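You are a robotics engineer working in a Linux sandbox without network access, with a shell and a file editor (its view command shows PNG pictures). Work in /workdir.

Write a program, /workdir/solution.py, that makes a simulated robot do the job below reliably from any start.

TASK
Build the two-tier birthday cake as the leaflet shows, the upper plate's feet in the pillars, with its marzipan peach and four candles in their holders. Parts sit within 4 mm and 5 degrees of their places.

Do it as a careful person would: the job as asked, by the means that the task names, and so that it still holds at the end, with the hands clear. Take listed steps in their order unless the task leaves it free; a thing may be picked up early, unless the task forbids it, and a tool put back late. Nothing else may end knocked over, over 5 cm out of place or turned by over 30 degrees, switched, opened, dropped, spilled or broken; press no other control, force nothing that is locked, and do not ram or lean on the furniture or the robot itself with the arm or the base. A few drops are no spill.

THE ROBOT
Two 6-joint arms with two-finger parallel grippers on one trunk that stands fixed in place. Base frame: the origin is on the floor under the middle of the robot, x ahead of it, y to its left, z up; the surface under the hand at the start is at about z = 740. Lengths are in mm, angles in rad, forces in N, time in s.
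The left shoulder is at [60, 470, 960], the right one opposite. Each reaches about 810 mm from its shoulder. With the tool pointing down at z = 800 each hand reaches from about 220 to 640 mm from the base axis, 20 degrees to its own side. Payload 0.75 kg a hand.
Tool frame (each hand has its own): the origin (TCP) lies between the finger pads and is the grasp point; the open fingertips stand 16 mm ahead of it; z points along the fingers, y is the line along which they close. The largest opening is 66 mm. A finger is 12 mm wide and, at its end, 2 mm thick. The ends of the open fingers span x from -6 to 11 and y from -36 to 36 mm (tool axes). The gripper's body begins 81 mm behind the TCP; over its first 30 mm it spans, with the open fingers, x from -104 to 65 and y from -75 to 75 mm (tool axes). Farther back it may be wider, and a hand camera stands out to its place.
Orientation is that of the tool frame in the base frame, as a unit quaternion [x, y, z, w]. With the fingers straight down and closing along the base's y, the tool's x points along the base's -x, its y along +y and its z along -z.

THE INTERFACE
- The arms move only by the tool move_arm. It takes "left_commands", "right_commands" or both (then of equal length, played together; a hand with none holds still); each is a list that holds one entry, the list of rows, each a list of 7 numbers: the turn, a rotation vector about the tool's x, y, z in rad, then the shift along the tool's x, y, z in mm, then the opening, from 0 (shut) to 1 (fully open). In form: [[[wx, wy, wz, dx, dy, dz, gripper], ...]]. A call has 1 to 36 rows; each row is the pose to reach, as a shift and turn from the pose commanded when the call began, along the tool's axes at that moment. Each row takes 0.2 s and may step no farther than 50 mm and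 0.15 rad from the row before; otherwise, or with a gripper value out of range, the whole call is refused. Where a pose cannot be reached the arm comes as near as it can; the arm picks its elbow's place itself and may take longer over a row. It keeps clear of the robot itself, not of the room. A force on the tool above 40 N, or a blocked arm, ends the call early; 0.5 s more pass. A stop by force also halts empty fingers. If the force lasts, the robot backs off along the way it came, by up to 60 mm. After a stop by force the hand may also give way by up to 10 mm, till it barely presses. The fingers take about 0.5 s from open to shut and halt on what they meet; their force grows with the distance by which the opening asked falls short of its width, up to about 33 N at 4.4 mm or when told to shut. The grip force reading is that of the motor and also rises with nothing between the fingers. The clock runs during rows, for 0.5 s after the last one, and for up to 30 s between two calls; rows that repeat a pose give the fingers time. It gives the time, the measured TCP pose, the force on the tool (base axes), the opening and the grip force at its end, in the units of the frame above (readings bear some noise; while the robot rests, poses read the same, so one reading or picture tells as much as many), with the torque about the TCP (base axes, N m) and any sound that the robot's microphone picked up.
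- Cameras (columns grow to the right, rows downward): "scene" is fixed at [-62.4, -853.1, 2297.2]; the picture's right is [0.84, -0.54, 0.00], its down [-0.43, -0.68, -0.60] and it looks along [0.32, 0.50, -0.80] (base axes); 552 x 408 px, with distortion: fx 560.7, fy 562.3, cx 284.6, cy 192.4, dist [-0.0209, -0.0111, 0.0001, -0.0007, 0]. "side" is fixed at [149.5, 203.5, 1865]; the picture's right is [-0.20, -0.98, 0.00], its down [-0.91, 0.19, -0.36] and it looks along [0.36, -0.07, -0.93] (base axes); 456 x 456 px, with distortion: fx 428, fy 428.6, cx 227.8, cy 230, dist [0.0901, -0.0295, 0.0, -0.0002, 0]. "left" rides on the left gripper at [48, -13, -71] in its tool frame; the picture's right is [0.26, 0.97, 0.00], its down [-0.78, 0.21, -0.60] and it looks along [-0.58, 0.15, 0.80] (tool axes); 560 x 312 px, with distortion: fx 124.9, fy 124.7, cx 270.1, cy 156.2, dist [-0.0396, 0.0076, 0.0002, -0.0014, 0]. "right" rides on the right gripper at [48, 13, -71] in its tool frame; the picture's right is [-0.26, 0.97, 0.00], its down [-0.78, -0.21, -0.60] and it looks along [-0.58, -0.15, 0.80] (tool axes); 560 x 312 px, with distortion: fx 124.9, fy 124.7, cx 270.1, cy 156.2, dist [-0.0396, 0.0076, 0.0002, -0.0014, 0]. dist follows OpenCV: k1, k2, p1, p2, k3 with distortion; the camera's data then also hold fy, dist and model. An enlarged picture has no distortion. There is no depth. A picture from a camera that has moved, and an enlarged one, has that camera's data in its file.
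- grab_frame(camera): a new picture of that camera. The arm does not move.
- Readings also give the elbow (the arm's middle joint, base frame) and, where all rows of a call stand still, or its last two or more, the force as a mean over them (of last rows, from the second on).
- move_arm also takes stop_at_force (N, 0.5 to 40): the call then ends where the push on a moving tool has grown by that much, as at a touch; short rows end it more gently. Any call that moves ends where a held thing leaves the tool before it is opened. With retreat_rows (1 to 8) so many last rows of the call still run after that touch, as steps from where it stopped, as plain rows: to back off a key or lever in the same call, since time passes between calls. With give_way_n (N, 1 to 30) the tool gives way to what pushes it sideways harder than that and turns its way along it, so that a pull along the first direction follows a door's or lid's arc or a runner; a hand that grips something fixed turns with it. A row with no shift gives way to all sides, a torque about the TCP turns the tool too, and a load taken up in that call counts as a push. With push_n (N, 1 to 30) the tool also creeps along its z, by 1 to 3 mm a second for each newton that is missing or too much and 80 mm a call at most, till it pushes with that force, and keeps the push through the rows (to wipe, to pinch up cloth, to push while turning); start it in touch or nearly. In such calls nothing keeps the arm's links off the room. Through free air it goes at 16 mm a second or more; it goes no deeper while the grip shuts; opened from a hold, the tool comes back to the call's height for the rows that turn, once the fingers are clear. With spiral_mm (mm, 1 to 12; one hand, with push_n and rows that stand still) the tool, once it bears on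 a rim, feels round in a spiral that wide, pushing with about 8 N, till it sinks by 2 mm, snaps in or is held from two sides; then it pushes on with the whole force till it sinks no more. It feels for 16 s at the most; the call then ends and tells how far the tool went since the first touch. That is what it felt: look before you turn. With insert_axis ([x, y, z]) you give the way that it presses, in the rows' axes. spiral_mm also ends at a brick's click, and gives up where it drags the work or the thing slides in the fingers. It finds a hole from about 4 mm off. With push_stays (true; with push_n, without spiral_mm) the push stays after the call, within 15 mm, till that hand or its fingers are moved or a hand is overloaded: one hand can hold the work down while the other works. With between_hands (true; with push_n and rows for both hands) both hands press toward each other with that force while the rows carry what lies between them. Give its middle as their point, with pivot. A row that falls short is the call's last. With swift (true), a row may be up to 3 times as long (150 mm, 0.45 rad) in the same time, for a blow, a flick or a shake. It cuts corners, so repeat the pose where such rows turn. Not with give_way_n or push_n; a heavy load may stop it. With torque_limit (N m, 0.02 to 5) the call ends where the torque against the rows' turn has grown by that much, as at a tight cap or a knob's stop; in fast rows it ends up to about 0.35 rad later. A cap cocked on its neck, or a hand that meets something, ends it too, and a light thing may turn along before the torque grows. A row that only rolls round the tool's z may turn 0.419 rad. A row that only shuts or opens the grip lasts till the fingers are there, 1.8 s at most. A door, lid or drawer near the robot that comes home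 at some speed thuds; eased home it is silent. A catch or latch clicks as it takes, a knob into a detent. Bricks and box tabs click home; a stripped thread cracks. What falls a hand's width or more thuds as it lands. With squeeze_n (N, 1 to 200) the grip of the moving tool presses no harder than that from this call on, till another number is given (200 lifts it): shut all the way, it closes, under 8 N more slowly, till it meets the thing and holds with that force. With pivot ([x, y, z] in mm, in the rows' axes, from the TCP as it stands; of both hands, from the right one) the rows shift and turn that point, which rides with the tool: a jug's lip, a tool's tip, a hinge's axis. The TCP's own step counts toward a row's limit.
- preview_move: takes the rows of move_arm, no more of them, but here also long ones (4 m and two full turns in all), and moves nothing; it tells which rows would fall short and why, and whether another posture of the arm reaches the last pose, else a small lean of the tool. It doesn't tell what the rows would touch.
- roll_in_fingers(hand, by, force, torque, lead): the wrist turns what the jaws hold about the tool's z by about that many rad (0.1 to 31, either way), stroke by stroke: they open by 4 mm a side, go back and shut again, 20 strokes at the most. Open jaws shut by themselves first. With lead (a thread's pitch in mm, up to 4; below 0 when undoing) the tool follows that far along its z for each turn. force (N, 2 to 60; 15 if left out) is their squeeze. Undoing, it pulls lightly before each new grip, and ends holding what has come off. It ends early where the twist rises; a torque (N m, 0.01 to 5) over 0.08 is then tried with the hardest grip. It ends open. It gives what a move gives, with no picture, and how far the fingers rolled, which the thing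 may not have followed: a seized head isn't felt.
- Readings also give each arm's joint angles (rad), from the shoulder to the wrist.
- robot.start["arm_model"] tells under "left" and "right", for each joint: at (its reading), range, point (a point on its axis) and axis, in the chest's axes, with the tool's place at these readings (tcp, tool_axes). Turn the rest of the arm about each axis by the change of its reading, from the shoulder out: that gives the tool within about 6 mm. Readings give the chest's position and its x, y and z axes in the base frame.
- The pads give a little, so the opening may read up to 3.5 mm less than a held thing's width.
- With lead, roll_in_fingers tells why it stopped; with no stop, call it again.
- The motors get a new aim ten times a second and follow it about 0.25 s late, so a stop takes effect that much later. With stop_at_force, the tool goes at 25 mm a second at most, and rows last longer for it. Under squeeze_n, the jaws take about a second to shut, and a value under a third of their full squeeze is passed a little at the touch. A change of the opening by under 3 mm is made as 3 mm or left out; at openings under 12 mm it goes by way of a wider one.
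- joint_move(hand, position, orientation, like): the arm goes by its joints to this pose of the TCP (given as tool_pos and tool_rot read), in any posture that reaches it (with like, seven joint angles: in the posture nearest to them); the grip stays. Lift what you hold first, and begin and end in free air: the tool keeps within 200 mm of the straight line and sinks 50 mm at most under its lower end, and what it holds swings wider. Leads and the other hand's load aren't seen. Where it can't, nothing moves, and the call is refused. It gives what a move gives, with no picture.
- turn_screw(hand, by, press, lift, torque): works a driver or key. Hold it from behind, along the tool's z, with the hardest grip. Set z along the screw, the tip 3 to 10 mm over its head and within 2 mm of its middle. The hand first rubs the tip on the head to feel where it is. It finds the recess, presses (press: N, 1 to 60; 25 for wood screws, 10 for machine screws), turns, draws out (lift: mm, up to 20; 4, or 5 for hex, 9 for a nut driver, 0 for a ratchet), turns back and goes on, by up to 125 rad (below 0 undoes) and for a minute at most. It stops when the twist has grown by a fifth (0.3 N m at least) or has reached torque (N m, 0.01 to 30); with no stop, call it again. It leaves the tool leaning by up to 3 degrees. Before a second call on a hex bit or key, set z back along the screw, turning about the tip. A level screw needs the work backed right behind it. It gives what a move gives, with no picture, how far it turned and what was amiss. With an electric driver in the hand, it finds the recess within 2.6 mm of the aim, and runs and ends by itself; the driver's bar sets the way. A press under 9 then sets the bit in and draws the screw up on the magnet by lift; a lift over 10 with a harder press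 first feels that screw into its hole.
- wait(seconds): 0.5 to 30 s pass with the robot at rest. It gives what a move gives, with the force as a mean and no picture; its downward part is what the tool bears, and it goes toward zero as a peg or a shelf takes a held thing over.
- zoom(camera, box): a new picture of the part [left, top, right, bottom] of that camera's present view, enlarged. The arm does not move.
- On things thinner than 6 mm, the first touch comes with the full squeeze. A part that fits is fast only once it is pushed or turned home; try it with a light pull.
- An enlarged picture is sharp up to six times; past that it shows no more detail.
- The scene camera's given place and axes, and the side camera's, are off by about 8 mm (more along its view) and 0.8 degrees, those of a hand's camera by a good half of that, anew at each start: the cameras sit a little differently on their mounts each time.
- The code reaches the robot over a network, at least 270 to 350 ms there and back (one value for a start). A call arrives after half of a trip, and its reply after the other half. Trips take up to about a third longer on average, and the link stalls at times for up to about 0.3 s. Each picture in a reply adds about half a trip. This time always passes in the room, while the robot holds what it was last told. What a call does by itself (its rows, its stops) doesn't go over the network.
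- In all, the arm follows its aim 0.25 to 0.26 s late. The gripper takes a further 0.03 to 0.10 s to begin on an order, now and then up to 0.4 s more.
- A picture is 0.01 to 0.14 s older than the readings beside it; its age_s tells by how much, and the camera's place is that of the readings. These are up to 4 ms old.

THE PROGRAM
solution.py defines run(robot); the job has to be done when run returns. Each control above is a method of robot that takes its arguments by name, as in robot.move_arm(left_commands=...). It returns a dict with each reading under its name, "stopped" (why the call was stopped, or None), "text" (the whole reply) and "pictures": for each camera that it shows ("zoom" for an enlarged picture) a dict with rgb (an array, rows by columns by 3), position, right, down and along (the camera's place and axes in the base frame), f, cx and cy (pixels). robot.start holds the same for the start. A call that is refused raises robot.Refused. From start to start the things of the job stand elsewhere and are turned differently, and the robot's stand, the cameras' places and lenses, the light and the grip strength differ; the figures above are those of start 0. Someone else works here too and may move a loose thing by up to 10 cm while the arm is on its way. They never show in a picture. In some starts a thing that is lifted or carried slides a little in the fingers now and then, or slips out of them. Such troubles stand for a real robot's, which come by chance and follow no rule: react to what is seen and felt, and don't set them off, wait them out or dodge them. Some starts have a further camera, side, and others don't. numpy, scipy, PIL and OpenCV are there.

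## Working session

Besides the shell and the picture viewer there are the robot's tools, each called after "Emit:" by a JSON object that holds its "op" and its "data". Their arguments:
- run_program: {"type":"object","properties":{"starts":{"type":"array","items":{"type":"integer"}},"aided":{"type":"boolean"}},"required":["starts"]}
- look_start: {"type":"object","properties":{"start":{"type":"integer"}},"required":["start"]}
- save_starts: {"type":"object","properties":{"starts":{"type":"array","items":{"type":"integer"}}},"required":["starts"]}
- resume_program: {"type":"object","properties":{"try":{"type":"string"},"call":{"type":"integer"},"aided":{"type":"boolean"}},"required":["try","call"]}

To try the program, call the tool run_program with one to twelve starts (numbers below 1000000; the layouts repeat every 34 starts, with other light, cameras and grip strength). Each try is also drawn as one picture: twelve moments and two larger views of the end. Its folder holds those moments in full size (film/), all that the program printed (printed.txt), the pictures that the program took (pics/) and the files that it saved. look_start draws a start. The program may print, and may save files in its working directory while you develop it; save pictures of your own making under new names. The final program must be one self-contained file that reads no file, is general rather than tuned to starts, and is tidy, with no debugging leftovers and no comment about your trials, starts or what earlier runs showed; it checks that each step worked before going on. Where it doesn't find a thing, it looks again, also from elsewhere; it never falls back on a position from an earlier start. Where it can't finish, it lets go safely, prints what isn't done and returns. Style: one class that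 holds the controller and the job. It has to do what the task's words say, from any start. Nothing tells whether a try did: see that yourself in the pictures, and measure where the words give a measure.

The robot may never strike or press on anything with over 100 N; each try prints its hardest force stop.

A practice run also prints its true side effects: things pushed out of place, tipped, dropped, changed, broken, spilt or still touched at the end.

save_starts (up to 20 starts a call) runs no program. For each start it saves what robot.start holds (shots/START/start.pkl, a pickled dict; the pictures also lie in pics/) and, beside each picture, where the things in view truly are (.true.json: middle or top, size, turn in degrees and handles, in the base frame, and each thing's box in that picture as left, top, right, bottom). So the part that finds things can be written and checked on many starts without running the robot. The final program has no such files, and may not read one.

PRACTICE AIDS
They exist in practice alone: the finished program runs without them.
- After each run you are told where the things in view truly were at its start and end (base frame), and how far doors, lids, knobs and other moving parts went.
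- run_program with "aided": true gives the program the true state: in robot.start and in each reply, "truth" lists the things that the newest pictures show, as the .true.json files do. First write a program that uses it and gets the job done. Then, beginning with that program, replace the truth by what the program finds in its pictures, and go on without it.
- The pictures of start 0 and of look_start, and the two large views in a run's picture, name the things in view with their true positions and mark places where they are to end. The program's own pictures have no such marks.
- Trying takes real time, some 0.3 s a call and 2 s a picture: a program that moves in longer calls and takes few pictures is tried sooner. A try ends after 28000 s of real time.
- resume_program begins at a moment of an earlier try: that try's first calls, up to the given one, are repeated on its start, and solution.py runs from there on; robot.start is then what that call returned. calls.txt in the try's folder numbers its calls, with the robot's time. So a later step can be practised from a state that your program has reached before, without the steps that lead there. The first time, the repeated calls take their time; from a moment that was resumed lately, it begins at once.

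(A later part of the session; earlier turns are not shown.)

```bash
cd /workdir; cat src/10_geometry.py src/20_vision.py src/25_outline.py
```

```text
"""Builds the two-tier birthday cake of the leaflet.

Lengths are in mm and angles in rad. Poses are 4 x 4 matrices in the base frame.
"""
import itertools
from types import SimpleNamespace as Record

import cv2
import numpy as np
from scipy import ndimage
from scipy.optimize import least_squares
from scipy.sparse.csgraph import dijkstra
from scipy.spatial.transform import Rotation

UP = np.array([0.0, 0.0, 1.0])
TABLE = 740.0

# The arms. The third of the seven joint readings is a dummy.
JOINTS = [0, 1, 3, 4, 5, 6]
UPPER_ARM, FOREARM, HAND, ELBOW_BEND = 305.85, 300.0, 199.7, 0.196
FINGERTIP, PAD_MIDDLE, WIDEST = 15.3, 3.3, 66.0
CAMERA = np.array([48.0, 12.7, -71.0])
LEVERS = np.array([600.0, 600.0, 450.0, 200.0, 220.0, 120.0])  # how far a turn of each joint moves the hand
AMPLE = 25.0  # more room than this is not reckoned
SPARE = 9.0  # how much wider than a part the fingers open to take it
STANDOFF, LIFT = 40.0, 48.0  # how far behind and above a grasp the free air begins
THERE, BEHIND, ABOVE = range(3)
TIER = 49.0  # from the plate's underside to the top of the small cake
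CLASP, GENTLE = 45.0, 8  # opening and greatest squeeze with which that tier is held
FRICTION = np.array([3.2, 20.0, 7.5, 4.0, 5.0, 4.0]) / 1000
SCATTER = np.array([0.7, 0.7, 1.2, 2.0, 2.0, 2.5]) / 1000
SOFTNESS = np.array([0.0, 47.5, 19.0, 45.0, 45.0, 0.0]) / 1e6
# Expected size of an arm's errors: joint offsets, sag, shift and tilt of its foot, camera mount.
ARM_SPREAD = np.r_[0.01, 0.01, 0.01, 0.04, 0.05, 0.07, 0.01, 0.01, [8.0] * 3, 0.004, 0.004, [7.0] * 3, [0.007] * 3]


def ring(radius, count, first=0.0, height=0.0):
    """Points spaced evenly on a level circle."""
    angle = first + 2 * np.pi * np.arange(count) / count
    return np.c_[radius * np.cos(angle), radius * np.sin(angle), np.full(count, height)]


# Things that are known by the holes in their top; the origin of each is the middle of that top.
HOLES = {
    "large cake": Record(points=ring(60, 4, np.pi / 4), radius=7.7, top=822.0, size=75),
    "small cake": Record(points=np.vstack([ring(31, 4), np.zeros(3)]), radius=3.9, top=833.0, size=45),
}


# ---------------------------------------------------------------- geometry

def norm(v):
    return np.sqrt(np.einsum("...i,...i", v, v))


def unit(v):
    v = np.asarray(v, float)
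    return v / np.maximum(norm(v), 1e-12)[..., None]


def turn(axis, angle):
    """Rotation matrices about the x, y or z axis (0, 1, 2)."""
    i, j = (axis + 1) % 3, (axis + 2) % 3
    matrix = np.zeros(np.shape(angle) + (3, 3))
    matrix[..., axis, axis] = 1
    matrix[..., i, i] = matrix[..., j, j] = np.cos(angle)
    matrix[..., j, i] = np.sin(angle)
    matrix[..., i, j] = -np.sin(angle)
    return matrix


def spin(vector):
    return cv2.Rodrigues(np.asarray(vector, float))[0]


def spin_of(matrix):
    return Rotation.from_matrix(matrix).as_rotvec()


def swing(a, b):
    """The smallest rotation that takes direction a to direction b."""
    axis = np.cross(a, b)
    return spin(unit(axis if norm(axis) > 1e-9 else across(a)[0]) * angle_between(a, b))


def angle_between(a, b):
    return np.arctan2(norm(np.cross(a, b)), np.sum(np.multiply(a, b), axis=-1))


def across(axis):
    """Two unit vectors that are square to the axis and to each other."""
    first = unit(np.cross(UP if abs(axis[2]) < 0.95 else [0.0, 1.0, 0.0], axis))
    return np.array([first, np.cross(axis, first)])


def pose(rotation, position):
    matrix = np.zeros(np.broadcast_shapes(np.shape(rotation)[:-2], np.shape(position)[:-1]) + (4, 4))
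    matrix[..., :3, :3], matrix[..., :3, 3], matrix[..., 3, 3] = rotation, position, 1
    return matrix


def shifted(frame, shift):
    return pose(frame[..., :3, :3], frame[..., :3, 3] + shift)


def nudged(frame, change):
    """The frame shifted by change[:3] and turned about its origin by change[3:]."""
    return pose(spin(change[3:]) @ frame[:3, :3], frame[:3, 3] + change[:3])


def backed(tool, distance):
    """The tool pose drawn back along the fingers."""
    return shifted(tool, -distance * tool[..., :3, 2])


def outward(frame, points):
    """Points of a frame in the frame around it."""
    points = np.asarray(points, float)
    if points.ndim == 1:
        return frame[..., :3, :3] @ points + frame[..., :3, 3]
    return points @ np.swapaxes(frame[..., :3, :3], -1, -2) + frame[..., None, :3, 3]


def inward(frame, points):
    """Points of the surrounding frame in the given one."""
    return (np.asarray(points, float) - frame[:3, 3]) @ frame[:3, :3]


def difference(goal, frame):
    """Shift and turn that lead from the frame to the goal."""
    return np.r_[goal[:3, 3] - frame[:3, 3], spin_of(goal[:3, :3] @ frame[:3, :3].T)]


def attitude(heading, slope, roll=0.0):
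    """Tool axes for fingers that point along the heading and down by the slope."""
    return turn(2, heading) @ turn(1, np.pi / 2 + slope) @ turn(2, roll)


def upright(direction):
    """Axes whose z has that direction."""
    return turn(2, bearing(direction)) @ turn(1, np.arccos(np.clip(direction[..., 2], -1, 1)))


def wrap(angle, period=2 * np.pi):
    return (angle + period / 2) % period - period / 2


def bearing(vector):
    return np.arctan2(vector[..., 1], vector[..., 0])


def grid(*values):
    """Every combination of the values, as one flat array for each."""
    return [axis.ravel() for axis in np.meshgrid(*values, indexing="ij")]


# ---------------------------------------------------------------- arm kinematics

def links(arm, q):
    """Elbow, wrist and tool pose of the ideal arm."""
    waist = turn(2, arm.side * q[..., 0])
    elbow = arm.shoulder + UPPER_ARM * (waist @ turn(1, q[..., 1] + ELBOW_BEND))[..., 2]
    forearm = waist @ turn(1, q[..., 1] + q[..., 2])
    wrist = elbow + FOREARM * forearm[..., 2]
    axes = forearm @ turn(2, arm.side * q[..., 3]) @ turn(1, q[..., 4]) @ turn(2, arm.side * q[..., 5])
    return elbow, wrist, pose(axes, wrist + HAND * axes[..., 2])


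def joint_error(arm, q, errors):
    """How far the links stand from their motors: fixed offsets and sag under their own weight."""
    elbow, wrist, tool = links(arm, q)
    near = norm((elbow - arm.shoulder)[..., :2])
    far = norm(((wrist + tool[..., :3, 3]) / 2 - arm.shoulder)[..., :2])
    error = np.zeros_like(q) + errors[:6]
    error[..., 1] += errors[6] * ((far + 0.6 * near) / 600 - 1)
    error[..., 2] += errors[7] * ((far - near) / 350 - 1)
    return error


def droop(arm, q):
    """How far a command has to lie from the motor angles q for the soft joints to carry the arm."""
    _, wrist, tool = links(arm, q + np.vstack([np.zeros(6), 1e-3 * np.eye(6)]))
    height = (wrist[:, 2] + tool[:, 2, 3]) / 2
    return SOFTNESS * (height[1:] - height[0]) / 1e-3


def footing(arm, errors):
    tilt = spin([errors[11], errors[12], 0])
    return pose(tilt, arm.shoulder - tilt @ arm.shoulder + errors[8:11])


def tool_pose(arm, q, errors=None):
    """Where the tool truly is at the motor angles q."""
    errors = arm.errors if errors is None else errors
    return footing(arm, errors) @ links(arm, q + joint_error(arm, q, errors))[2]


def posture(arm, tool, bend=1):
    """Motor angles for a true pose of the tool, the wrist bent down (1) or up (-1); NaN where out of reach."""
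    tool = np.linalg.inv(footing(arm, arm.errors)) @ tool
    wrist = tool[..., :3, 3] - HAND * tool[..., :3, 2] - arm.shoulder
    fold = (norm(wrist) ** 2 - UPPER_ARM ** 2 - FOREARM ** 2) / (2 * UPPER_ARM * FOREARM)
    fold = np.where(np.abs(fold) < 1, np.arccos(np.clip(fold, -1, 1)), np.nan)
    lean = (np.arctan2(norm(wrist[..., :2]), wrist[..., 2])
            - np.arctan2(FOREARM * np.sin(fold), UPPER_ARM + FOREARM * np.cos(fold)))
    rest = np.swapaxes(turn(2, bearing(wrist)) @ turn(1, lean + fold), -1, -2) @ tool[..., :3, :3]
    q = np.stack([arm.side * bearing(wrist), lean - ELBOW_BEND, fold + ELBOW_BEND,
                  arm.side * np.arctan2(bend * rest[..., 1, 2], bend * rest[..., 0, 2]),
                  bend * np.arccos(np.clip(rest[..., 2, 2], -1, 1)),
                  arm.side * np.arctan2(bend * rest[..., 2, 1], -bend * rest[..., 2, 0])], axis=-1)
    return q - joint_error(arm, q, arm.errors)


def ease(arm, q):
    """How far a posture is from the joints' ends, a straight elbow and a straight wrist; below 0 is too near."""
    room = np.minimum(q - arm.lowest, arm.highest - q).min(axis=-1) - 0.07
    room = np.minimum(room, np.minimum(q[..., 2] - 0.45, np.abs(q[..., 4]) - 0.2))
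    return np.nan_to_num(room, nan=-1.0)


# ---------------------------------------------------------------- pictures

def stated_pose(picture):
    axes = np.array([picture["right"], picture["down"], picture["along"]]).T
    return pose(Rotation.from_matrix(axes).as_matrix(), picture["position"])


def as_view(camera, picture, frame):
    rgb = cv2.GaussianBlur(picture["rgb"].astype(np.float32), (0, 0), 0.7)
    return Record(camera=camera, pose=frame, rgb=rgb, logs=np.log(rgb + 12),
                  focal=np.array([picture["f"], picture.get("fy", picture["f"])]),
                  centre=np.array([picture["cx"], picture["cy"]]))


def project(view, points, frame=None):
    """Pixels of points; frame stands in for the view's own pose."""
    local = inward(view.pose if frame is None else frame, points)
    return local[..., :2] / np.maximum(local[..., 2:], 1.0) * view.focal + view.centre


def rays(view, pixels):
    """Directions in which the pixels look."""
    flat = (np.asarray(pixels, float) - view.centre) / view.focal
    return unit(np.concatenate([flat, np.ones_like(flat[..., :1])], axis=-1)) @ view.pose[:3, :3].T


def on_plane(view, pixels, origin, normal=UP):
    """Where the pixels' rays meet a plane."""
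    eye, along = view.pose[:3, 3], rays(view, pixels)
    return eye + along * (np.dot(origin - eye, normal) / (along @ normal))[..., None]


def scale_at(view, point):
    """Pixels per mm at a point."""
    return view.focal[0] / max(inward(view.pose, point)[2], 10.0)


def in_picture(view, pixels, margin=0):
    size = np.array(view.rgb.shape[1::-1])
    return np.all((pixels >= margin) & (pixels <= size - 1 - margin), axis=-1)


def sample(image, pixels):
    return ndimage.map_coordinates(image, [pixels[..., 1], pixels[..., 0]], order=1, mode="nearest")


def colours_at(view, points):
    """Logarithmic colours that the view shows at the points; NaN outside of it."""
    pixels = project(view, points).astype(np.float32).reshape(-1, points.shape[-2], 2)
    return cv2.remap(view.logs, pixels, None, cv2.INTER_LINEAR, borderValue=(np.nan,) * 3).reshape(points.shape)


def blanked(view, clouds):
    """The view without what lies within the bounds of each cloud of points."""
    logs = view.logs.copy()
    for cloud in clouds:
        if inward(view.pose, cloud)[:, 2].min() > 10:
            cv2.fillConvexPoly(logs, cv2.convexHull(project(view, cloud).astype(np.int32)), (np.nan,) * 3)
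    return Record(**{**vars(view), "logs": logs})


def fit_circle(points):
    """Centre, radius and misfit of the circle through most of the points."""
    keep = np.ones(len(points), bool)
    for _ in range(3):
        terms = np.linalg.lstsq(np.c_[2 * points[keep], np.ones(keep.sum())],
                                np.sum(points[keep] ** 2, axis=1), rcond=None)[0]
        distance = norm(points - terms[:2])
        miss = np.abs(distance - np.median(distance))
        keep = miss <= 3 * np.median(miss) + 1e-6
    return terms[:2], np.median(distance), np.percentile(miss, 75)


def find_holes(view, plane, radius):
    """Pixels of the middles of dark round holes of that radius in a plane of icing or wood."""
    light = view.rgb.sum(axis=2) + 1
    width = int(np.clip(4 * radius * scale_at(view, plane[:3, 3]), 9, 151)) | 1
    dark = light < 0.6 * cv2.morphologyEx(light, cv2.MORPH_CLOSE, np.ones((width, width), np.uint8))
    _, _, stats, middles = cv2.connectedComponentsWithStats(dark.astype(np.uint8))
    small = (stats[:, 4] >= 5) & (stats[:, 2:4].max(axis=1) < width)
    spokes, steps = ring(1.0, 36), radius * np.linspace(1.7, 0.3, 57)
    found = []
    for pixel in middles[small]:
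        middle = inward(plane, on_plane(view, pixel, plane[:3, 3], plane[:3, 2]))
        around = project(view, outward(plane, middle + 1.55 * radius * spokes))
        if not in_picture(view, around).all():
            continue
        red, green, blue = view.rgb[tuple(np.round(around).astype(int).T[::-1])].T
        if np.mean((red > 0.95 * green) & (red > 1.1 * blue) & (red > 60)) < 0.85:
            continue
        for _ in range(2):
            level = sample(light, project(view, outward(plane, middle + steps[None, :, None] * spokes[:, None])))
            level /= level[:, :10].mean(axis=1, keepdims=True)
            edge = middle + steps[np.argmax(level < 0.86, axis=1), None] * spokes
            middle[:2], size, misfit = fit_circle(edge[:, :2])
        if 0.72 < size / radius < 1.28 and misfit < 0.1 * radius:
            found.append(project(view, outward(plane, middle)))
    return np.reshape(found, (-1, 2))


def match_pattern(seen, pattern, least, tolerance):
    """Ways to lay a flat pattern on points in a plane: (pose, pattern indices, point indices), the fullest only."""
    matches = []
    for a, b in itertools.combinations(range(len(seen)), 2):
        for i, j in itertools.permutations(range(len(pattern)), 2):
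            span, model = seen[b] - seen[a], pattern[j] - pattern[i]
            if abs(norm(span) - norm(model)) > tolerance:
                continue
            axes = turn(2, bearing(span) - bearing(model))
            frame = pose(axes, (seen[a] + seen[b] - axes @ (pattern[i] + pattern[j])) / 2)
            gaps = norm(outward(frame, pattern)[:, None] - seen)
            hit = np.flatnonzero(gaps.min(axis=1) < tolerance)
            if len(hit) >= least:
                matches.append((frame, hit, gaps.argmin(axis=1)[hit]))
    most = max((len(match[1]) for match in matches), default=0)
    return [match for match in matches if len(match[1]) == most]


def sight(view, name, guess, least=4, slack=0.06):
    """The holes of a thing in a view, matched in the way that is nearest to its guessed pose; or None."""
    model = HOLES[name]
    pixels = find_holes(view, guess, model.radius)
    seen = inward(guess, on_plane(view, pixels, guess[:3, 3], guess[:3, 2]))
    nearest = np.argsort(norm(seen))[:12]
    matches = match_pattern(seen[nearest], model.points, least, slack * model.size)
    if not matches:
        return None
    frame, index, order = min(matches, key=lambda match: norm(outward(match[0], model.points) - model.points).sum())
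    return Record(view=view, name=name, index=index, pixels=pixels[nearest][order], pose=guess @ frame)



# ---------------------------------------------------------------- outlines
# An outline is a table of points. Each row holds a place on an axis, the radius and phase round that axis as the
# camera sees it, whether the piece is a ball, a fixed normal (for straight edges) and the paint within.

GREEN, BLUE, RED, WARM, LIGHT, PALE, DARK, WHITE = range(8)


def trace(paint, places, radius=0.0, phase=0.0, ball=False, normal=(0, 0, 0)):
    columns = np.broadcast_arrays(*np.transpose(places), radius, phase, ball, *normal, paint)
    return np.stack(columns, axis=1).astype(float)


def flanks(paint, heights, radii, count):
    """Both sides of a cylinder or cone."""
    places = np.repeat(np.linspace(*heights, count), 2)[:, None] * UP
    return trace(paint, places, np.repeat(np.linspace(*radii, count), 2), np.tile([0, np.pi], count))


def rim(paint, place, radius, count, half=0, ball=False):
    """A circle round the axis; half is 1 or -1 for the part that bounds the upper or lower end of a solid."""
    phase = (np.arange(count) + 0.5) / count * np.pi * (half or 2)
    return trace(paint, place * UP if np.isscalar(place) else place, radius, phase, ball)


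def border(paint, corners, spacing):
    """The straight edges of a flat shape with these corners."""
    sides = np.roll(corners, -1, axis=0) - corners
    facing = unit(np.cross(sides[0], sides[1]))
    return np.vstack([trace(paint, np.linspace(corner, corner + side, int(norm(side) / spacing) + 2)[1:-1],
                            normal=np.cross(unit(side), facing)) for corner, side in zip(corners, sides)])


def edged(*pieces):
    """An outline that also counts plain edges, for a thing whose colour is lost in shadow."""
    rows = np.vstack(pieces)
    return np.vstack([rows, np.c_[rows[:, :-1], np.full(len(rows), WHITE)]])


def standing(shape, places):
    """What shows above a surface of an outline that stands in it at each of the places."""
    rows = np.vstack([shape + np.pad(place, (0, 7)) for place in places])
    return rows[rows[:, 2] >= 0]


def tint(paint, logs):
    """How strongly logarithmic colours lean toward a paint."""
    red, green, blue = logs[..., 0], logs[..., 1], logs[..., 2]
    if paint == GREEN:
        return (green - np.maximum(red, blue) - 0.08) / 0.25
    if paint == BLUE:
        return (np.minimum(blue - red, 3 * (blue - green) + 0.3) - 0.2) / 0.25
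    if paint == RED:
        return (red - green - 0.35) / 0.3
    return (red - blue - 0.25) / 0.3 if paint == WARM else blue / 0.5


def contrast(paint, inner, outer):
    """How well the colours on both sides of an edge go with a thing of that paint, up to 1."""
    step = inner - outer
    if paint == WHITE:
        return np.tanh((np.abs(step[..., 2]) + np.abs(step[..., 2] - step[..., 0])) ** 2 / 0.1)
    if paint == LIGHT:
        return np.tanh(step[..., 0] / 0.3)
    if paint in (PALE, DARK):
        return np.tanh(step[..., 2] / (0.3 if paint == PALE else -0.25)).clip(-0.3)
    return tint(paint, inner).clip(0, 1) - tint(paint, outer).clip(0, 1)


def agreement(shape, view, frames, width, excused=0.0):
    """For each pose, the share of the outline that the view shows within that width. What lies outside of the picture
    does not count, up to the excused share."""
    eye = np.einsum("nji,nj->ni", frames[:, :3, :3], view.pose[:3, 3] - frames[:, :3, 3])
    sight_line = unit(shape[:, :3] - eye[:, None])
    away, steep = unit(sight_line * [1, 1, 0]), sight_line[..., 2:]
    level = np.sqrt(1 - steep ** 2)
    aside, upward = away[..., [1, 0, 2]] * [-1, 1, 0], level * UP - steep * away
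    radius, ball, paints = shape[:, 3:4], shape[:, 5:6] > 0, shape[:, 9]
    cos, sin = np.cos(shape[:, 4:5]), np.sin(shape[:, 4:5])
    points = shape[:, :3] + radius * (cos * aside + sin * np.where(ball, upward, -np.sign(steep) * away))
    normals = np.where(radius > 0, np.where(ball, 1, np.abs(steep) + 1e-3) * cos * aside + sin * upward, shape[:, 6:9])
    weights = np.where((np.abs(sin) < 1e-6) & (radius > 0), level, norm(normals)[..., None])[..., 0]
    normals = unit(normals)
    depth = np.where(radius > 0, np.minimum(width, 0.8 * radius), width)
    inner, outer = colours_at(view, outward(frames, np.array([points - depth * normals, points + width * normals])))
    count = len(shape) * (1 - np.minimum(np.isnan(inner[..., 0]).mean(axis=1), excused))
    return sum(np.nansum(weights[:, own] * contrast(paint, inner[:, own], outer[:, own]), axis=1)
               for paint in set(paints) for own in [paints == paint]) / count


def varied(frames, changes, pivot):
    """The poses, each shifted and turned by its change; the turn is about the point at the pivot's height."""
    axes = (Rotation.from_rotvec(changes[:, 3:]) * Rotation.from_matrix(frames[:, :3, :3])).as_matrix()
    return pose(axes, frames[:, :3, 3] + changes[:, :3] + pivot * (frames[:, :3, 2] - axes[:, :, 2]))


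def fit_outline(shape, views, frames, spread, pivot=0.0, finest=0.5, keep_range=False):
    """The pose, bred from the given ones, in which the outline agrees best with the views; and how well with each.
    A third of each brood varies freely, a third by differences of good poses and a third along a line of sight."""
    random = np.random.default_rng(len(views))
    frames = np.reshape(frames, (-1, 4, 4))
    for scale in np.geomspace(1, 0.015, 18):
        if len(frames) < 100:
            count = int(60 + 170 * scale)
            parents, better, worse = (random.choice(frames[:len(frames) // part + 1], (3, count)) for part in (1, 2, 1))
            parents[1] = better[1] @ np.linalg.inv(worse[1]) @ parents[1]
            changes = random.normal(size=(3, count, 6)) * random.uniform(0.3, 1.3, (3, count, 1))
            changes *= np.reshape([scale, scale / 4, np.sqrt(scale)], (3, 1, 1))
            lines = unit(outward(frames[0], pivot * UP) - random.choice([view.pose[:3, 3] for view in views], count))
            changes[2] = np.c_[lines, np.cross(lines, frames[0, :3, 2])] * np.repeat(changes[2, :, :2], 3, axis=1)
            if keep_range:
                changes[..., :3] -= (changes[..., :3] @ lines[0])[..., None] * lines[0]
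            frames = np.concatenate([frames, varied(parents.reshape(-1, 4, 4), changes.reshape(-1, 6) * spread, pivot)])
        widths = [max(0.7 * scale * spread[0], finest, 1.5 / scale_at(view, frames[0, :3, 3])) for view in views]
        shares = sum(agreement(shape, view, frames, width) for view, width in zip(views, widths))
        frames = frames[np.argsort(-shares)[:int(15 + 25 * scale)]]
    return frames[0], np.array([agreement(shape, view, frames[:1], width, 0.5)[0] for view, width in zip(views, widths)])
```

```bash
cd /workdir; cat src/30_solids.py src/35_things.py src/40_motion.py
```

```text
# ---------------------------------------------------------------- solids

def box(x, y, z):
    return Record(pose=pose(np.eye(3), np.mean([x, y, z], axis=1)), half=np.ptp([x, y, z], axis=1) / 2)


def drum(radius, z):
    return Record(pose=pose(np.eye(3), np.mean(z) * UP), half=np.array([radius, np.ptp(z) / 2]))


def ball(radius, z):
    return Record(pose=pose(np.eye(3), z * UP), half=np.array([radius]))


def placed(frame, solids):
    return [Record(pose=frame @ solid.pose, half=solid.half) for solid in solids]


def distance_from(solid, points):
    local = np.abs(inward(solid.pose, points))
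    if len(solid.half) == 1:
        return norm(local) - solid.half[0]
    if len(solid.half) == 2:
        local = np.stack([np.hypot(local[..., 0], local[..., 1]), local[..., 2]], axis=-1)
    beyond = local - solid.half
    return norm(np.maximum(beyond, 0)) + np.minimum(beyond.max(axis=-1), 0)


def finger_points(gap, stroke=0.0):
    """Points on the fingers in the tool frame, and on their way if they shut by a stroke."""
    z, along_x, along_y, side = grid([FINGERTIP, 11, 6, 0, -7, -15, -24, -36, -52, -66],
                                     [0, 0.5, 1], [0, 0.5, 1], [-1, 1])
    low = np.interp(z, [-60, -52, FINGERTIP], [-20, -27, -1.7])
    high = np.interp(z, [-60, -52, -36, FINGERTIP], [20, 28, 19, 8.3])
    inner = (gap - stroke) / 2 + 0.087 * (FINGERTIP - z)
    outer = gap / 2 + np.minimum(1.2 + 0.46 * (FINGERTIP - z), 27.5)
    return np.c_[low + along_x * (high - low), side * (inner + along_y * (outer - inner)), z]


def hand_beads(gap, stroke=0.0):
    """Balls, as place and radius, on the fingers, their rail, the two camera housings and the wrist."""
    housing = [[x, y, z] for x, z in ((-100, -96), (-114, -120), (-75, -140), (-60, -115), (-80, -105), (-38, -95))
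               for y in (-25, 0, 25)]
    points = np.vstack([finger_points(gap, stroke), housing,
                        np.transpose(grid([-20, 20], np.linspace(-76, 76, 9), [-73, -103])),
                        np.transpose(grid([42, 63], [-21, 0, 21], [-71, -92])),
                        np.transpose(grid([-35, 35], [-30, 0, 30], [-135, -165, -200, -230]))])
    return np.c_[points, 0.04 * (FINGERTIP - points[:, 2])]


def arm_solids(arm, q, gap):
    """The arm as an obstacle to the other one."""
    elbow, wrist, _ = links(arm, q)
    tips, roots = gap / 2 + 10, gap / 2 + 28
    hand = [box((-10, 13), (-tips, tips), (-10, FINGERTIP)), box((-27, 28), (-roots, roots), (-73, -15)),
            box((-25, 25), (-76, 76), (-103, -70)), box((-114, 63), (-25, 25), (-140, -71)),
            box((-35, 35), (-30, 30), (-230, -100))]
    if arm.load:
        hand += placed(arm.load.pose, SOLIDS[arm.load.kind])
    forearm = pose(upright(unit(wrist - elbow)), elbow)
    return placed(tool_pose(arm, q), hand) + placed(forearm, [drum(40, (0, FOREARM))])


def clearance(arm, q, beads, solids):
    """For each posture, how far the arm and the beads at its tool stay from the solids, and the hand from the arm."""
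    elbow, wrist, _ = links(arm, q)
    tools, points, radii = tool_pose(arm, q), beads[:, :3], beads[:, 3]
    forearm = wrist[:, None] + np.linspace(0, 1, 7)[:, None] * (elbow - wrist)[:, None]
    wings = outward(tools, [[-114, 0, -120], [-75, 0, -140], [0, 76, -103], [0, -76, -103]])
    room = np.minimum(norm(wings[:, :, None] - forearm[:, None, 1:]).min(axis=(1, 2)) - 45, AMPLE)
    groups = [(outward(tools, points[part]), radii[part]) for part in (points[:, 2] > -60, points[:, 2] <= -60)]
    for cloud, sizes in groups + [(forearm, 36.0)]:
        middle = cloud.mean(axis=1)
        extent = np.max(norm(cloud[:1] - middle[:1, None]) + sizes, initial=0)
        for solid in solids:
            near = distance_from(solid, middle) - extent < np.where(room > -4, room, -np.inf)
            room[near] = np.minimum(room[near], (distance_from(solid, cloud[near]) - sizes).min(axis=1))
    return room


def route(arm, start, goal, room_at, random):
    """Postures that lead from start to goal in straight joint moves with room to spare; None if none is found."""
    ends = room_at(np.array([start, goal]))

    def clear(q):
        spare = [end - 2 + 0.1 * norm((q - fixed) * LEVERS) for end, fixed in zip(ends, (start, goal))]
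        return room_at(q) >= np.minimum(np.minimum(*spare), AMPLE - 5)

    for wander in (0.15, 0.3, 0.6):
        nodes = start + np.clip(random.uniform(-0.5, 1.5, (120, 1)), 0, 1) * (goal - start)
        nodes += wander * random.uniform(0.1, 1, (120, 1)) * (random.normal(size=(120, 6)) - [0, 1.5, 0.5, 0, 0, 0])
        nodes = np.clip(nodes, arm.lowest + 0.1, arm.highest - 0.1)
        nodes = np.vstack([start, goal, nodes[clear(nodes)]])
        lengths = norm((nodes[:, None] - nodes) * LEVERS) + 50
        tried = set()
        for _ in range(150):
            before = dijkstra(lengths, indices=1, return_predecessors=True)[1]
            if before[0] < 0:
                break
            path = [0]
            while path[-1] != 1:
                path.append(before[path[-1]])
            for a, b in set(zip(path, path[1:])) - tried:
                tried.add((a, b))
                if not clear(np.linspace(nodes[a], nodes[b], int(lengths[a, b] / 12))).all():
                    lengths[a, b] = lengths[b, a] = 0
                    break
            else:
                return nodes[path]
    return None


# ---------------------------------------------------------------- the things of the job
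# Cakes and blocks have their origin in the middle of their top, the leaflet in the middle of its lower edge, and a
# part on its axis at the height where it rests in its seat.

FEET = ring(60, 4, np.pi / 4)
LEAFLET_LEAN = pose(turn(1, 0.49), np.zeros(3))
SOLIDS = {
    "table": [box((-500, 1500), (-1500, 1500), (-200, 0))],
    "stand": [box((-500, 180), (-1500, 1500), (0, 95)), box((-500, 130), (-1500, 1500), (0, 200))],
    "unknown": [box((200, 1500), (-1500, 1500), (0, 150)), box((680, 1500), (-1500, 150), (0, 300)),
                box((-500, 1500), (620, 1500), (0, 900))],
    "room": [box((385, 900), (-1500, 1500), (-200, 900)), box((-900, 900), (590, 900), (-200, 900))],
    "large cake": [drum(116, (-82, -69)), drum(96, (-82, 1))],
    "small cake": [drum(48, (-45, 0)), drum(73, (-49, -44))],
    "riser": [drum(42, (-93, -85)), drum(29, (-93, -49))],
    "pillar block": [box((-50, 50), (-50, 50), (-40, 0))],
    "candle block": [box((-115, 115), (-45, 45), (-26, 0))],
    "leaflet": placed(LEAFLET_LEAN, [box((0, 150), (-215, 215), (0, 300))]),
    "pillar": [drum(10.5, (0, 50)), drum(6, (-64, 0))],
    "peach": [ball(13, 12.5), drum(2.3, (-18, 0))],
    "holder": [drum(8, (0, 13)), drum(2.3, (-18, 0))],
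    "candle": [drum(3, (0, 62))],
}

SPIKE = [((-17.5, -14.5), (1.0, 2.1), 3), ((-13, -2), (2.3, 2.3), 7)]
SQUARE = ring(np.sqrt(2), 4, np.pi / 4)
OUTLINES = {
    "large cake": np.vstack([rim(WARM, 0.0, 92, 16, 1), rim(WARM, -66.0, 92, 16, -1)]),
    "small cake": np.vstack([rim(WARM, 0.0, 45, 16, 1), rim(WARM, -42.0, 45, 16, -1)]),
    "plate": np.vstack([rim(PALE, -45.0, 73.2, 72)] + [rim(DARK, foot - 45 * UP, 5.0, 16) for foot in FEET]),
    "pillar block": np.vstack([border(paint, SQUARE * 50, 12) for paint in (WARM, LIGHT)]),
    "candle block": np.vstack([border(paint, SQUARE * [115, 45, 0], 18) for paint in (WARM, LIGHT)]),
    "leaflet": border(LIGHT, outward(LEAFLET_LEAN, SQUARE[:, ::-1] * [0, 210, 150] + 150 * UP), 15),
    "pillar": np.vstack([flanks(WHITE, (-63, -58), (3.4, 5.6), 2), flanks(WHITE, (-55, -3), (6, 6), 14),
                         flanks(WHITE, (1, 4), (10.5, 10.5), 2), flanks(WHITE, (10, 36), (8, 8), 6),
                         flanks(WHITE, (43, 49), (10.5, 10.5), 3), rim(WHITE, -64.0, 3, 3, -1),
                         rim(WHITE, 0.0, 10.5, 8, -1), rim(WHITE, 50.0, 10.5, 12), rim(DARK, 50.0, 6.3, 12)]),
    "peach": np.vstack([flanks(WHITE, *piece) for piece in SPIKE]
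                       + [rim(WHITE, -18.0, 0.8, 2, -1), rim(RED, 12.5, 13.0, 32, ball=True),
                          flanks(GREEN, (26.5, 29), (1.5, 1.7), 3), rim(GREEN, 29.5, 1.7, 4, 1)]),
    "holder": edged(*[flanks(GREEN, *piece) for piece in SPIKE], rim(GREEN, -18.0, 0.8, 2, -1),
                    flanks(GREEN, (1, 9.5), (7.3, 7.3), 6), rim(GREEN, 0.0, 7.3, 10, -1), rim(GREEN, 13.0, 8.4, 12, 1),
                    rim(DARK, 13.0, 4.6, 8)),
    "candle": edged(flanks(BLUE, (2, 54), (2.8, 2.8), 14), rim(BLUE, 0.0, 2.4, 8, -1),
                    flanks(BLUE, (56.5, 59.5), (2.6, 1.3), 4), rim(BLUE, 60.0, 1.1, 3, 1)),
}

# middle and girth: height and radius of the part's body; ends: its lowest and highest point; rest: tilt and height of
# its middle when it lies on the table; seats: its places on its cake; depth: how deep it goes in; drop and spare: how
# far above its seat it is let go, and by how much the fingers open; grips: height and width of a place to hold it, and
# how far the fingers reach past its axis; force: the squeeze in N.
PARTS = {
    "pillar": Record(paint=WHITE, middle=28.0, girth=8.0, ends=(-64, 50), rest=(np.pi / 2, 10.5),
                     cake="large cake", seats=FEET, depth=64.0, drop=38.0, spare=9.0,
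                     grips=[(28.0, 16.0, 8.0)], force=200),
    "peach": Record(paint=RED, middle=12.5, girth=13.0, ends=(-18, 26), rest=(1.25, 13.0),
                    cake="small cake", seats=np.zeros((1, 3)), depth=18.0, drop=5.0, spare=8.0,
                    grips=[(12.5, 26.0, 8.0)], force=4),
    "holder": Record(paint=GREEN, middle=6.5, girth=7.5, ends=(-18, 13), rest=(np.pi / 2, 7.5),
                     cake="small cake", seats=ring(31, 4), depth=18.0, drop=8.5, spare=6.0,
                     grips=[(7.0, 15.0, 6.0), (9.5, 15.0, 5.0), (-8.0, 4.6, 3.5)], force=200),
    "candle": Record(paint=BLUE, middle=40.0, girth=3.0, ends=(0, 60), rest=(np.pi / 2, 3.0),
                     cake="small cake", seats=ring(31, 4, height=2.0), depth=11.0, drop=2.5, spare=8.0,
                     grips=[(44.0, 6.0, 7.0), (44.0, 6.0, 3.5)], force=200),
}
HEADINGS = np.radians(np.arange(-180, 180, 6.0))
# The blocks: the height of their top, and the parts that come in them.
BLOCKS = {
    "pillar block": Record(top=780.0, kind="pillar", places=25 * SQUARE + 30 * UP),
    "candle block": Record(top=766.0, kind="candle", places=np.array([[45.0 * k - 88, 25, -20] for k in range(4)])),
}


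def grasps(height, width, bite):
    """The tool poses in a part's frame that hold it at one place, in rows of one slope and roll; and for each row a
    liking for work at a seat and for laying the part on the table."""
    slope, roll = grid(np.radians(np.arange(-85, 86, 10.0)), [0, np.pi])
    depth = np.clip((bite - 5 * np.abs(np.sin(slope))) / np.cos(slope), 0, 7)
    pads = np.c_[np.full(len(slope), PAD_MIDDLE), np.zeros(len(slope)), FINGERTIP - depth]
    axes = attitude(HEADINGS, slope[:, None], roll[:, None])
    return Record(tools=pose(axes, height * UP - np.einsum("nmij,nj->nmi", axes, pads)), width=width, bite=bite,
                  liking=0.1 * (bite - 7) - 0.06 * roll - 0.2 * np.abs(slope - 0.5),
                  for_table=0.1 * (bite - 7) - 0.5 * slope ** 2)


def rate(arm, tools, width, spare, solids, floor=TABLE - 2.5):
    """How well the arm can hold a thing at each tool pose, come there along its fingers and leave upward (below 0: not
    at all); and the postures there, behind and above."""
    stages = np.stack([tools, backed(tools, STANDOFF), shifted(tools, LIFT * UP)], axis=-3)
    q = np.array([posture(arm, stages, bend) for bend in (1, -1)])
    easy = np.minimum(ease(arm, q).min(axis=-1), 0.8 - np.ptp(q, axis=-2).max(axis=-1))
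    hand = hand_beads(width + spare, spare)
    lowest = (tools[..., 2, :3] @ hand[:, :3].T).min(axis=-1) + tools[..., 2, 3]
    room = np.where((easy > 0) & (lowest > floor), AMPLE, -np.inf)
    for stage in (THERE, BEHIND, ABOVE):
        good = room > -2
        room[good] = np.minimum(room[good], clearance(arm, q[good][:, stage], hand, solids))
    scores = np.where(room > -2, np.minimum((room + 2) / 10, 1) * (0.7 + easy.clip(0, 0.3)), -1.0)
    return scores.max(axis=0), np.where((scores[0] >= scores[1])[..., None, None], q[0], q[1])


def under_plate(hand, reach, height, slope, gap):
    """A tool pose in the small cake's frame, rolled to one hand (1) or the other (-1), with the lower fingertip that
    far from the plate's middle and that high over its underside. The slope is in degrees."""
    axes = attitude(0.0, np.radians(slope), hand * np.pi / 2)
    return pose(axes, [-reach, 0, height - TIER] - axes @ [PAD_MIDDLE, -hand * gap / 2, FINGERTIP])


def between_pads(frame, middle):
    """A part's pose in the tool frame once the closing fingers have centred it."""
    axis = unit(frame[:3, 2] * [1, 0, 1])
    return pose(swing(frame[:3, 2], axis) @ frame[:3, :3], outward(frame, middle * UP) * [1, 0, 1] - middle * axis)


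def load_beads(load):
    """What a hand holds as a row of balls in the tool frame."""
    return np.array([[*outward(solid.pose, offset * UP), solid.half[0]] for solid in placed(load.pose, SOLIDS[load.kind])
                     for offset in np.linspace(-1, 1, 5) * max(solid.half[-1] - solid.half[0], 0)])


def hulls(part):
    """Points round each piece of a part."""
    return [outward(solid.pose, np.vstack([ring(solid.half[0] + 1, 12, height=end * solid.half[-1]) for end in (-1, 1)]))
            for solid in placed(part.pose, SOLIDS[part.kind])]


def middle_of(part):
    return outward(part.pose, PARTS[part.kind].middle * UP)



class CakeBuilder:
    """Controls the robot and builds the cake. A step that goes wrong raises RuntimeError and is tried anew."""

    def __init__(self, robot):
        self.robot = robot
        self.reading = robot.start
        self.random = np.random.default_rng(0)
        self.lenses = {name: as_view(name, picture, stated_pose(picture))
                       for name, picture in robot.start["pictures"].items()}
        self.arms = {name: self.new_arm(name, side) for name, side in (("left", -1), ("right", 1))}
        self.places = {name: pose(np.eye(3), TABLE * UP) for name in ("table", "stand", "unknown")}
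        self.parts = [Record(kind=kind, pose=None, sure=False, seat=None) for kind in PARTS for _ in PARTS[kind].seats]

    def new_arm(self, name, side):
        model = self.robot.start["arm_model"][name]
        lowest, highest = np.array(model["range"])[JOINTS].T
        tool, camera = self.read_pose(name), self.lenses[name].pose
        mount = pose(tool[:3, :3].T @ camera[:3, :3], CAMERA * [1, side, 1])
        return Record(name=name, side=side, lowest=lowest, highest=highest,
                      shoulder=np.add(model["point"][1], np.round(self.reading["chest position"])),
                      mount=mount, camera_shift=(camera - tool @ mount)[:3, 3],
                      errors=np.zeros(len(ARM_SPREAD)), bias=np.zeros(6), friction=FRICTION.copy(),
                      command=np.array(model["at"])[JOINTS], opening=WIDEST, load=None, way_out=None)

    # ------------------------------------------------------------ readings

    def read_pose(self, name):
        return pose(Rotation.from_quat(self.reading[name + "_tool_rot"]).as_matrix(), self.reading[name + "_tool_pos"])

    def joints(self, arm, picture=None):
        """Motor angles: the coarse joint readings, refined by the read pose of the tool or by that of a picture."""
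        q = np.array(self.reading[arm.name + "_joint angles"])[JOINTS]
        read, weight = self.read_pose(arm.name), np.r_[[4.0] * 3, [900.0] * 3]
        if picture is not None:
            read, weight = shifted(stated_pose(picture), -arm.camera_shift) @ np.linalg.inv(arm.mount), 8 * weight
        frames = links(arm, q + np.vstack([np.zeros(6), 1e-4 * np.eye(6)]))[2]
        slope = np.array([difference(frame, frames[0]) * weight / 1e-4 for frame in frames[1:]]).T
        miss = difference(read, frames[0]) * weight
        return q + np.linalg.solve(slope.T @ slope + np.eye(6) / 0.0006 ** 2, slope.T @ miss)

    def tool(self, arm):
        return tool_pose(arm, self.joints(arm))

    def gap(self, arm):
        return self.reading[arm.name + "_finger_gap"]

    def other(self, arm):
        return self.arms["left" if arm.name == "right" else "right"]

    def nearest_arm(self, point):
        return min(self.arms.values(), key=lambda arm: norm(point - arm.shoulder))

    def solids(self, *without):
        """All that stands about, but for the named things and the given parts."""
        things = [(name, frame) for name, frame in self.places.items() if name not in without]
        things += [(part.kind, part.pose) for part in self.parts
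                   if part.pose is not None and not any(part is left for left in without)]
        return [solid for name, frame in things for solid in placed(frame, SOLIDS[name])]

    def neighbour(self, arm):
        """The other arm as an obstacle."""
        other = self.other(arm)
        return arm_solids(other, self.joints(other), self.gap(other))

    # ------------------------------------------------------------ motion

    def lead(self, arm, q, way):
        """The command that brings the joints to q against their friction and weight."""
        return q + droop(arm, q) + arm.bias + way * arm.friction

    def send(self, arm, command, splits=3):
        """Commands motor angles. A move that is refused is tried in halves."""
        frame = links(arm, command)[2]
        try:
            self.reading = self.robot.joint_move(hand=arm.name, position=frame[:3, 3].tolist(),
                                                 orientation=Rotation.from_matrix(frame[:3, :3]).as_quat().tolist(),
                                                 like=np.insert(command, 2, 0.0).tolist())
        except self.robot.Refused as refusal:
            if not splits:
                raise RuntimeError(f"the {arm.name} arm would not move: {refusal}") from refusal
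            for goal in ((arm.command + command) / 2, command):
                self.send(arm, goal, splits - 1)
        arm.command = command

    def step(self, arm, q, learn=True):
        """A short, exact move. Takes up the joints' slack first, and learns from where they come to rest."""
        start = self.joints(arm)
        way = np.clip((q - start) / SCATTER, -1, 1)
        taut = self.lead(arm, start, 0.7 * way)
        if np.max((taut - arm.command) * way) > 0.008:
            self.send(arm, taut)
        self.send(arm, self.lead(arm, q, way))
        if learn and not self.reading["stopped"]:
            miss = np.clip(q - self.joints(arm), -0.012, 0.012)
            arm.bias += 0.4 * miss
            arm.friction = np.clip(arm.friction + 0.1 * miss * way, 0.6 * FRICTION, 1.5 * FRICTION)

    def relax(self, arm):
        """Takes the strain off the joints, so that the arm stays where it is."""
        self.send(arm, self.lead(arm, self.joints(arm), 0.0))

    def glide(self, arm, goal, stride=15.0, within=np.inf, learn=True):
        """Moves the tool in a straight line, and again where it ends farther off than allowed."""
        start = self.tool(arm)
        change = difference(goal, start)
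        count = max(int(max(norm(change[:3]) / stride, norm(change[3:]) / 0.15) + 0.8), 1)
        path = posture(arm, np.array([nudged(start, change * (k + 1) / count) for k in range(count)]),
                       np.sign(arm.command[4]))
        if ease(arm, path).min() < -0.1 or np.abs(np.diff(np.vstack([self.joints(arm), path]), axis=0)).max() > 0.8:
            raise RuntimeError(f"the {arm.name} arm cannot follow the line")
        for q in path:
            self.step(arm, q, learn)
            self.check_move(arm)
        for _ in range(3):
            if norm((goal - self.tool(arm))[:3, 3] * [1, 1, 0.7]) > within:
                self.step(arm, path[-1], learn)

    def check_move(self, arm):
        if self.reading["stopped"] and "left the tool" not in self.reading["stopped"]:
            raise RuntimeError(self.reading["stopped"])
        if arm.load and not self.holds(arm):
            raise RuntimeError(f"the {arm.load.kind} slipped out of the {arm.name} hand")

    def holds(self, arm):
        return self.gap(arm) > max(arm.load.width - 9, 1.0)

    def travel(self, arm, goal):
        """Moves the arm to a posture, round whatever is in the way."""
        solids, beads = self.solids() + self.neighbour(arm), hand_beads(self.gap(arm))
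        if arm.load:
            beads = np.vstack([beads, load_beads(arm.load)])
        path = route(arm, self.joints(arm), goal, lambda q: clearance(arm, q, beads, solids), self.random)
        if path is None:
            raise RuntimeError(f"the {arm.name} arm has no free way")
        for start, end in zip(path, path[1:]):
            for q in np.linspace(start, end, int(norm((end - start) * LEVERS) / 300) + 2)[1:]:
                self.send(arm, self.lead(arm, q, np.clip((q - self.joints(arm)) / SCATTER, -1, 1)))
                self.check_move(arm)

    def park(self, arm):
        q = posture(arm, pose(attitude(0.2 * arm.side, 1.1), [350, -400 * arm.side, 1040]))
        if np.abs(q - self.joints(arm)).max() > 0.1:
            self.travel(arm, q)
            self.relax(arm)

    def grip(self, arm, opening, force=200):
        """Moves the fingers while the arm stands still."""
        if opening == arm.opening:
            return
        arm.opening = opening
        rows = [[0, 0, 0, 0, 0, 0, opening / WIDEST]] * 3
        self.reading = self.robot.move_arm(**{arm.name + "_commands": [rows]}, squeeze_n=force)
        if self.reading["stopped"]:
            self.send(arm, arm.command)

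    # ------------------------------------------------------------ cameras

    def camera_pose(self, camera, q=None, errors=None):
        if camera not in self.arms:
            return self.lenses[camera].pose
        arm = self.arms[camera]
        errors = arm.errors if errors is None else errors
        return tool_pose(arm, self.joints(arm) if q is None else q, errors) @ nudged(arm.mount, errors[13:])

    def look(self, camera, point, margin):
        """A new view, enlarged to a margin round the point as far as the camera sees it."""
        lens, frame = self.lenses[camera], self.camera_pose(camera)
        pixels = project(lens, point + margin * ring(1.0, 8)[:, :2] @ across(unit(point - frame[:3, 3])), frame)
        size = np.array(lens.rgb.shape[1::-1])
        pixels = pixels.clip(0, size)
        span = size * np.clip((np.ptp(pixels, axis=0) / size).max(), 1 / 6, 0.9)
        corner = np.clip((pixels.min(axis=0) + pixels.max(axis=0) - span) / 2, 0, size - span)
        picture = self.robot.zoom(camera=camera, box=np.r_[corner, corner + span].tolist())["pictures"]["zoom"]
        q = self.joints(self.arms[camera], picture) if camera in self.arms else None
        view = as_view(camera, picture, self.camera_pose(camera, q))
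        view.joints = q
        return view

    def vantage(self, arm, point, size, distances, slopes, cost=None, others=None):
        """Takes the hand's camera to a place from which a thing of that size is in plain view. The cost of a place
        may depend on the posture, the line of sight and its length; others stands in for the other arm."""
        count, draw = 12000, self.random.uniform
        lines = attitude(bearing(point - arm.shoulder) + draw(-2.2, 2.2, count), draw(*slopes, count))[..., 2]
        aims = unit(np.c_[draw(-0.55, 0.05, count), draw(-0.7, 0.7, count) - 0.15 * arm.side, np.ones(count)])
        lengths = draw(*distances, count)
        axes = upright(lines) @ turn(2, draw(-np.pi, np.pi, count)) @ np.swapaxes(upright(aims), 1, 2)
        eye, lens = arm.mount[:3, 3] + arm.errors[13:16], self.lenses[arm.name]
        q = posture(arm, pose(axes, point - lengths[:, None] * lines - axes @ eye), self.random.choice([-1, 1], count))
        beside = np.arccos((aims @ unit(finger_points(self.gap(arm)) - eye).T).max(axis=1))
        rims = eye + (aims * lengths[:, None])[:, None] + ring(size, 8)
        good = ((ease(arm, q) > 0.03) & (beside > np.maximum(size / lengths, 0.15))
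                & in_picture(lens, project(lens, rims, arm.mount), 8).all(axis=1))
        q, lines, lengths = q[good], lines[good], lengths[good]
        costs = norm((q - self.joints(arm)) * LEVERS) / 1000 + (cost(q, lines, lengths) if cost else 0)
        solids = self.solids() + (self.neighbour(arm) if others is None else others)
        beams = point - (lengths[:, None] * np.linspace(0.1, 0.8, 20))[..., None] * lines[:, None]
        costs += 2 * np.any([distance_from(solid, beams).min(axis=1) < 3
                             for solid in solids if distance_from(solid, point) > 3], axis=0)
        for batch in np.array_split(q[np.argsort(costs)], 12):
            free = batch[clearance(arm, batch, hand_beads(self.gap(arm)), solids) > AMPLE - 5]
            if len(free):
                self.travel(arm, free[0])
                self.relax(arm)
                return
        raise RuntimeError(f"the {arm.name} camera finds no place to look from")
```

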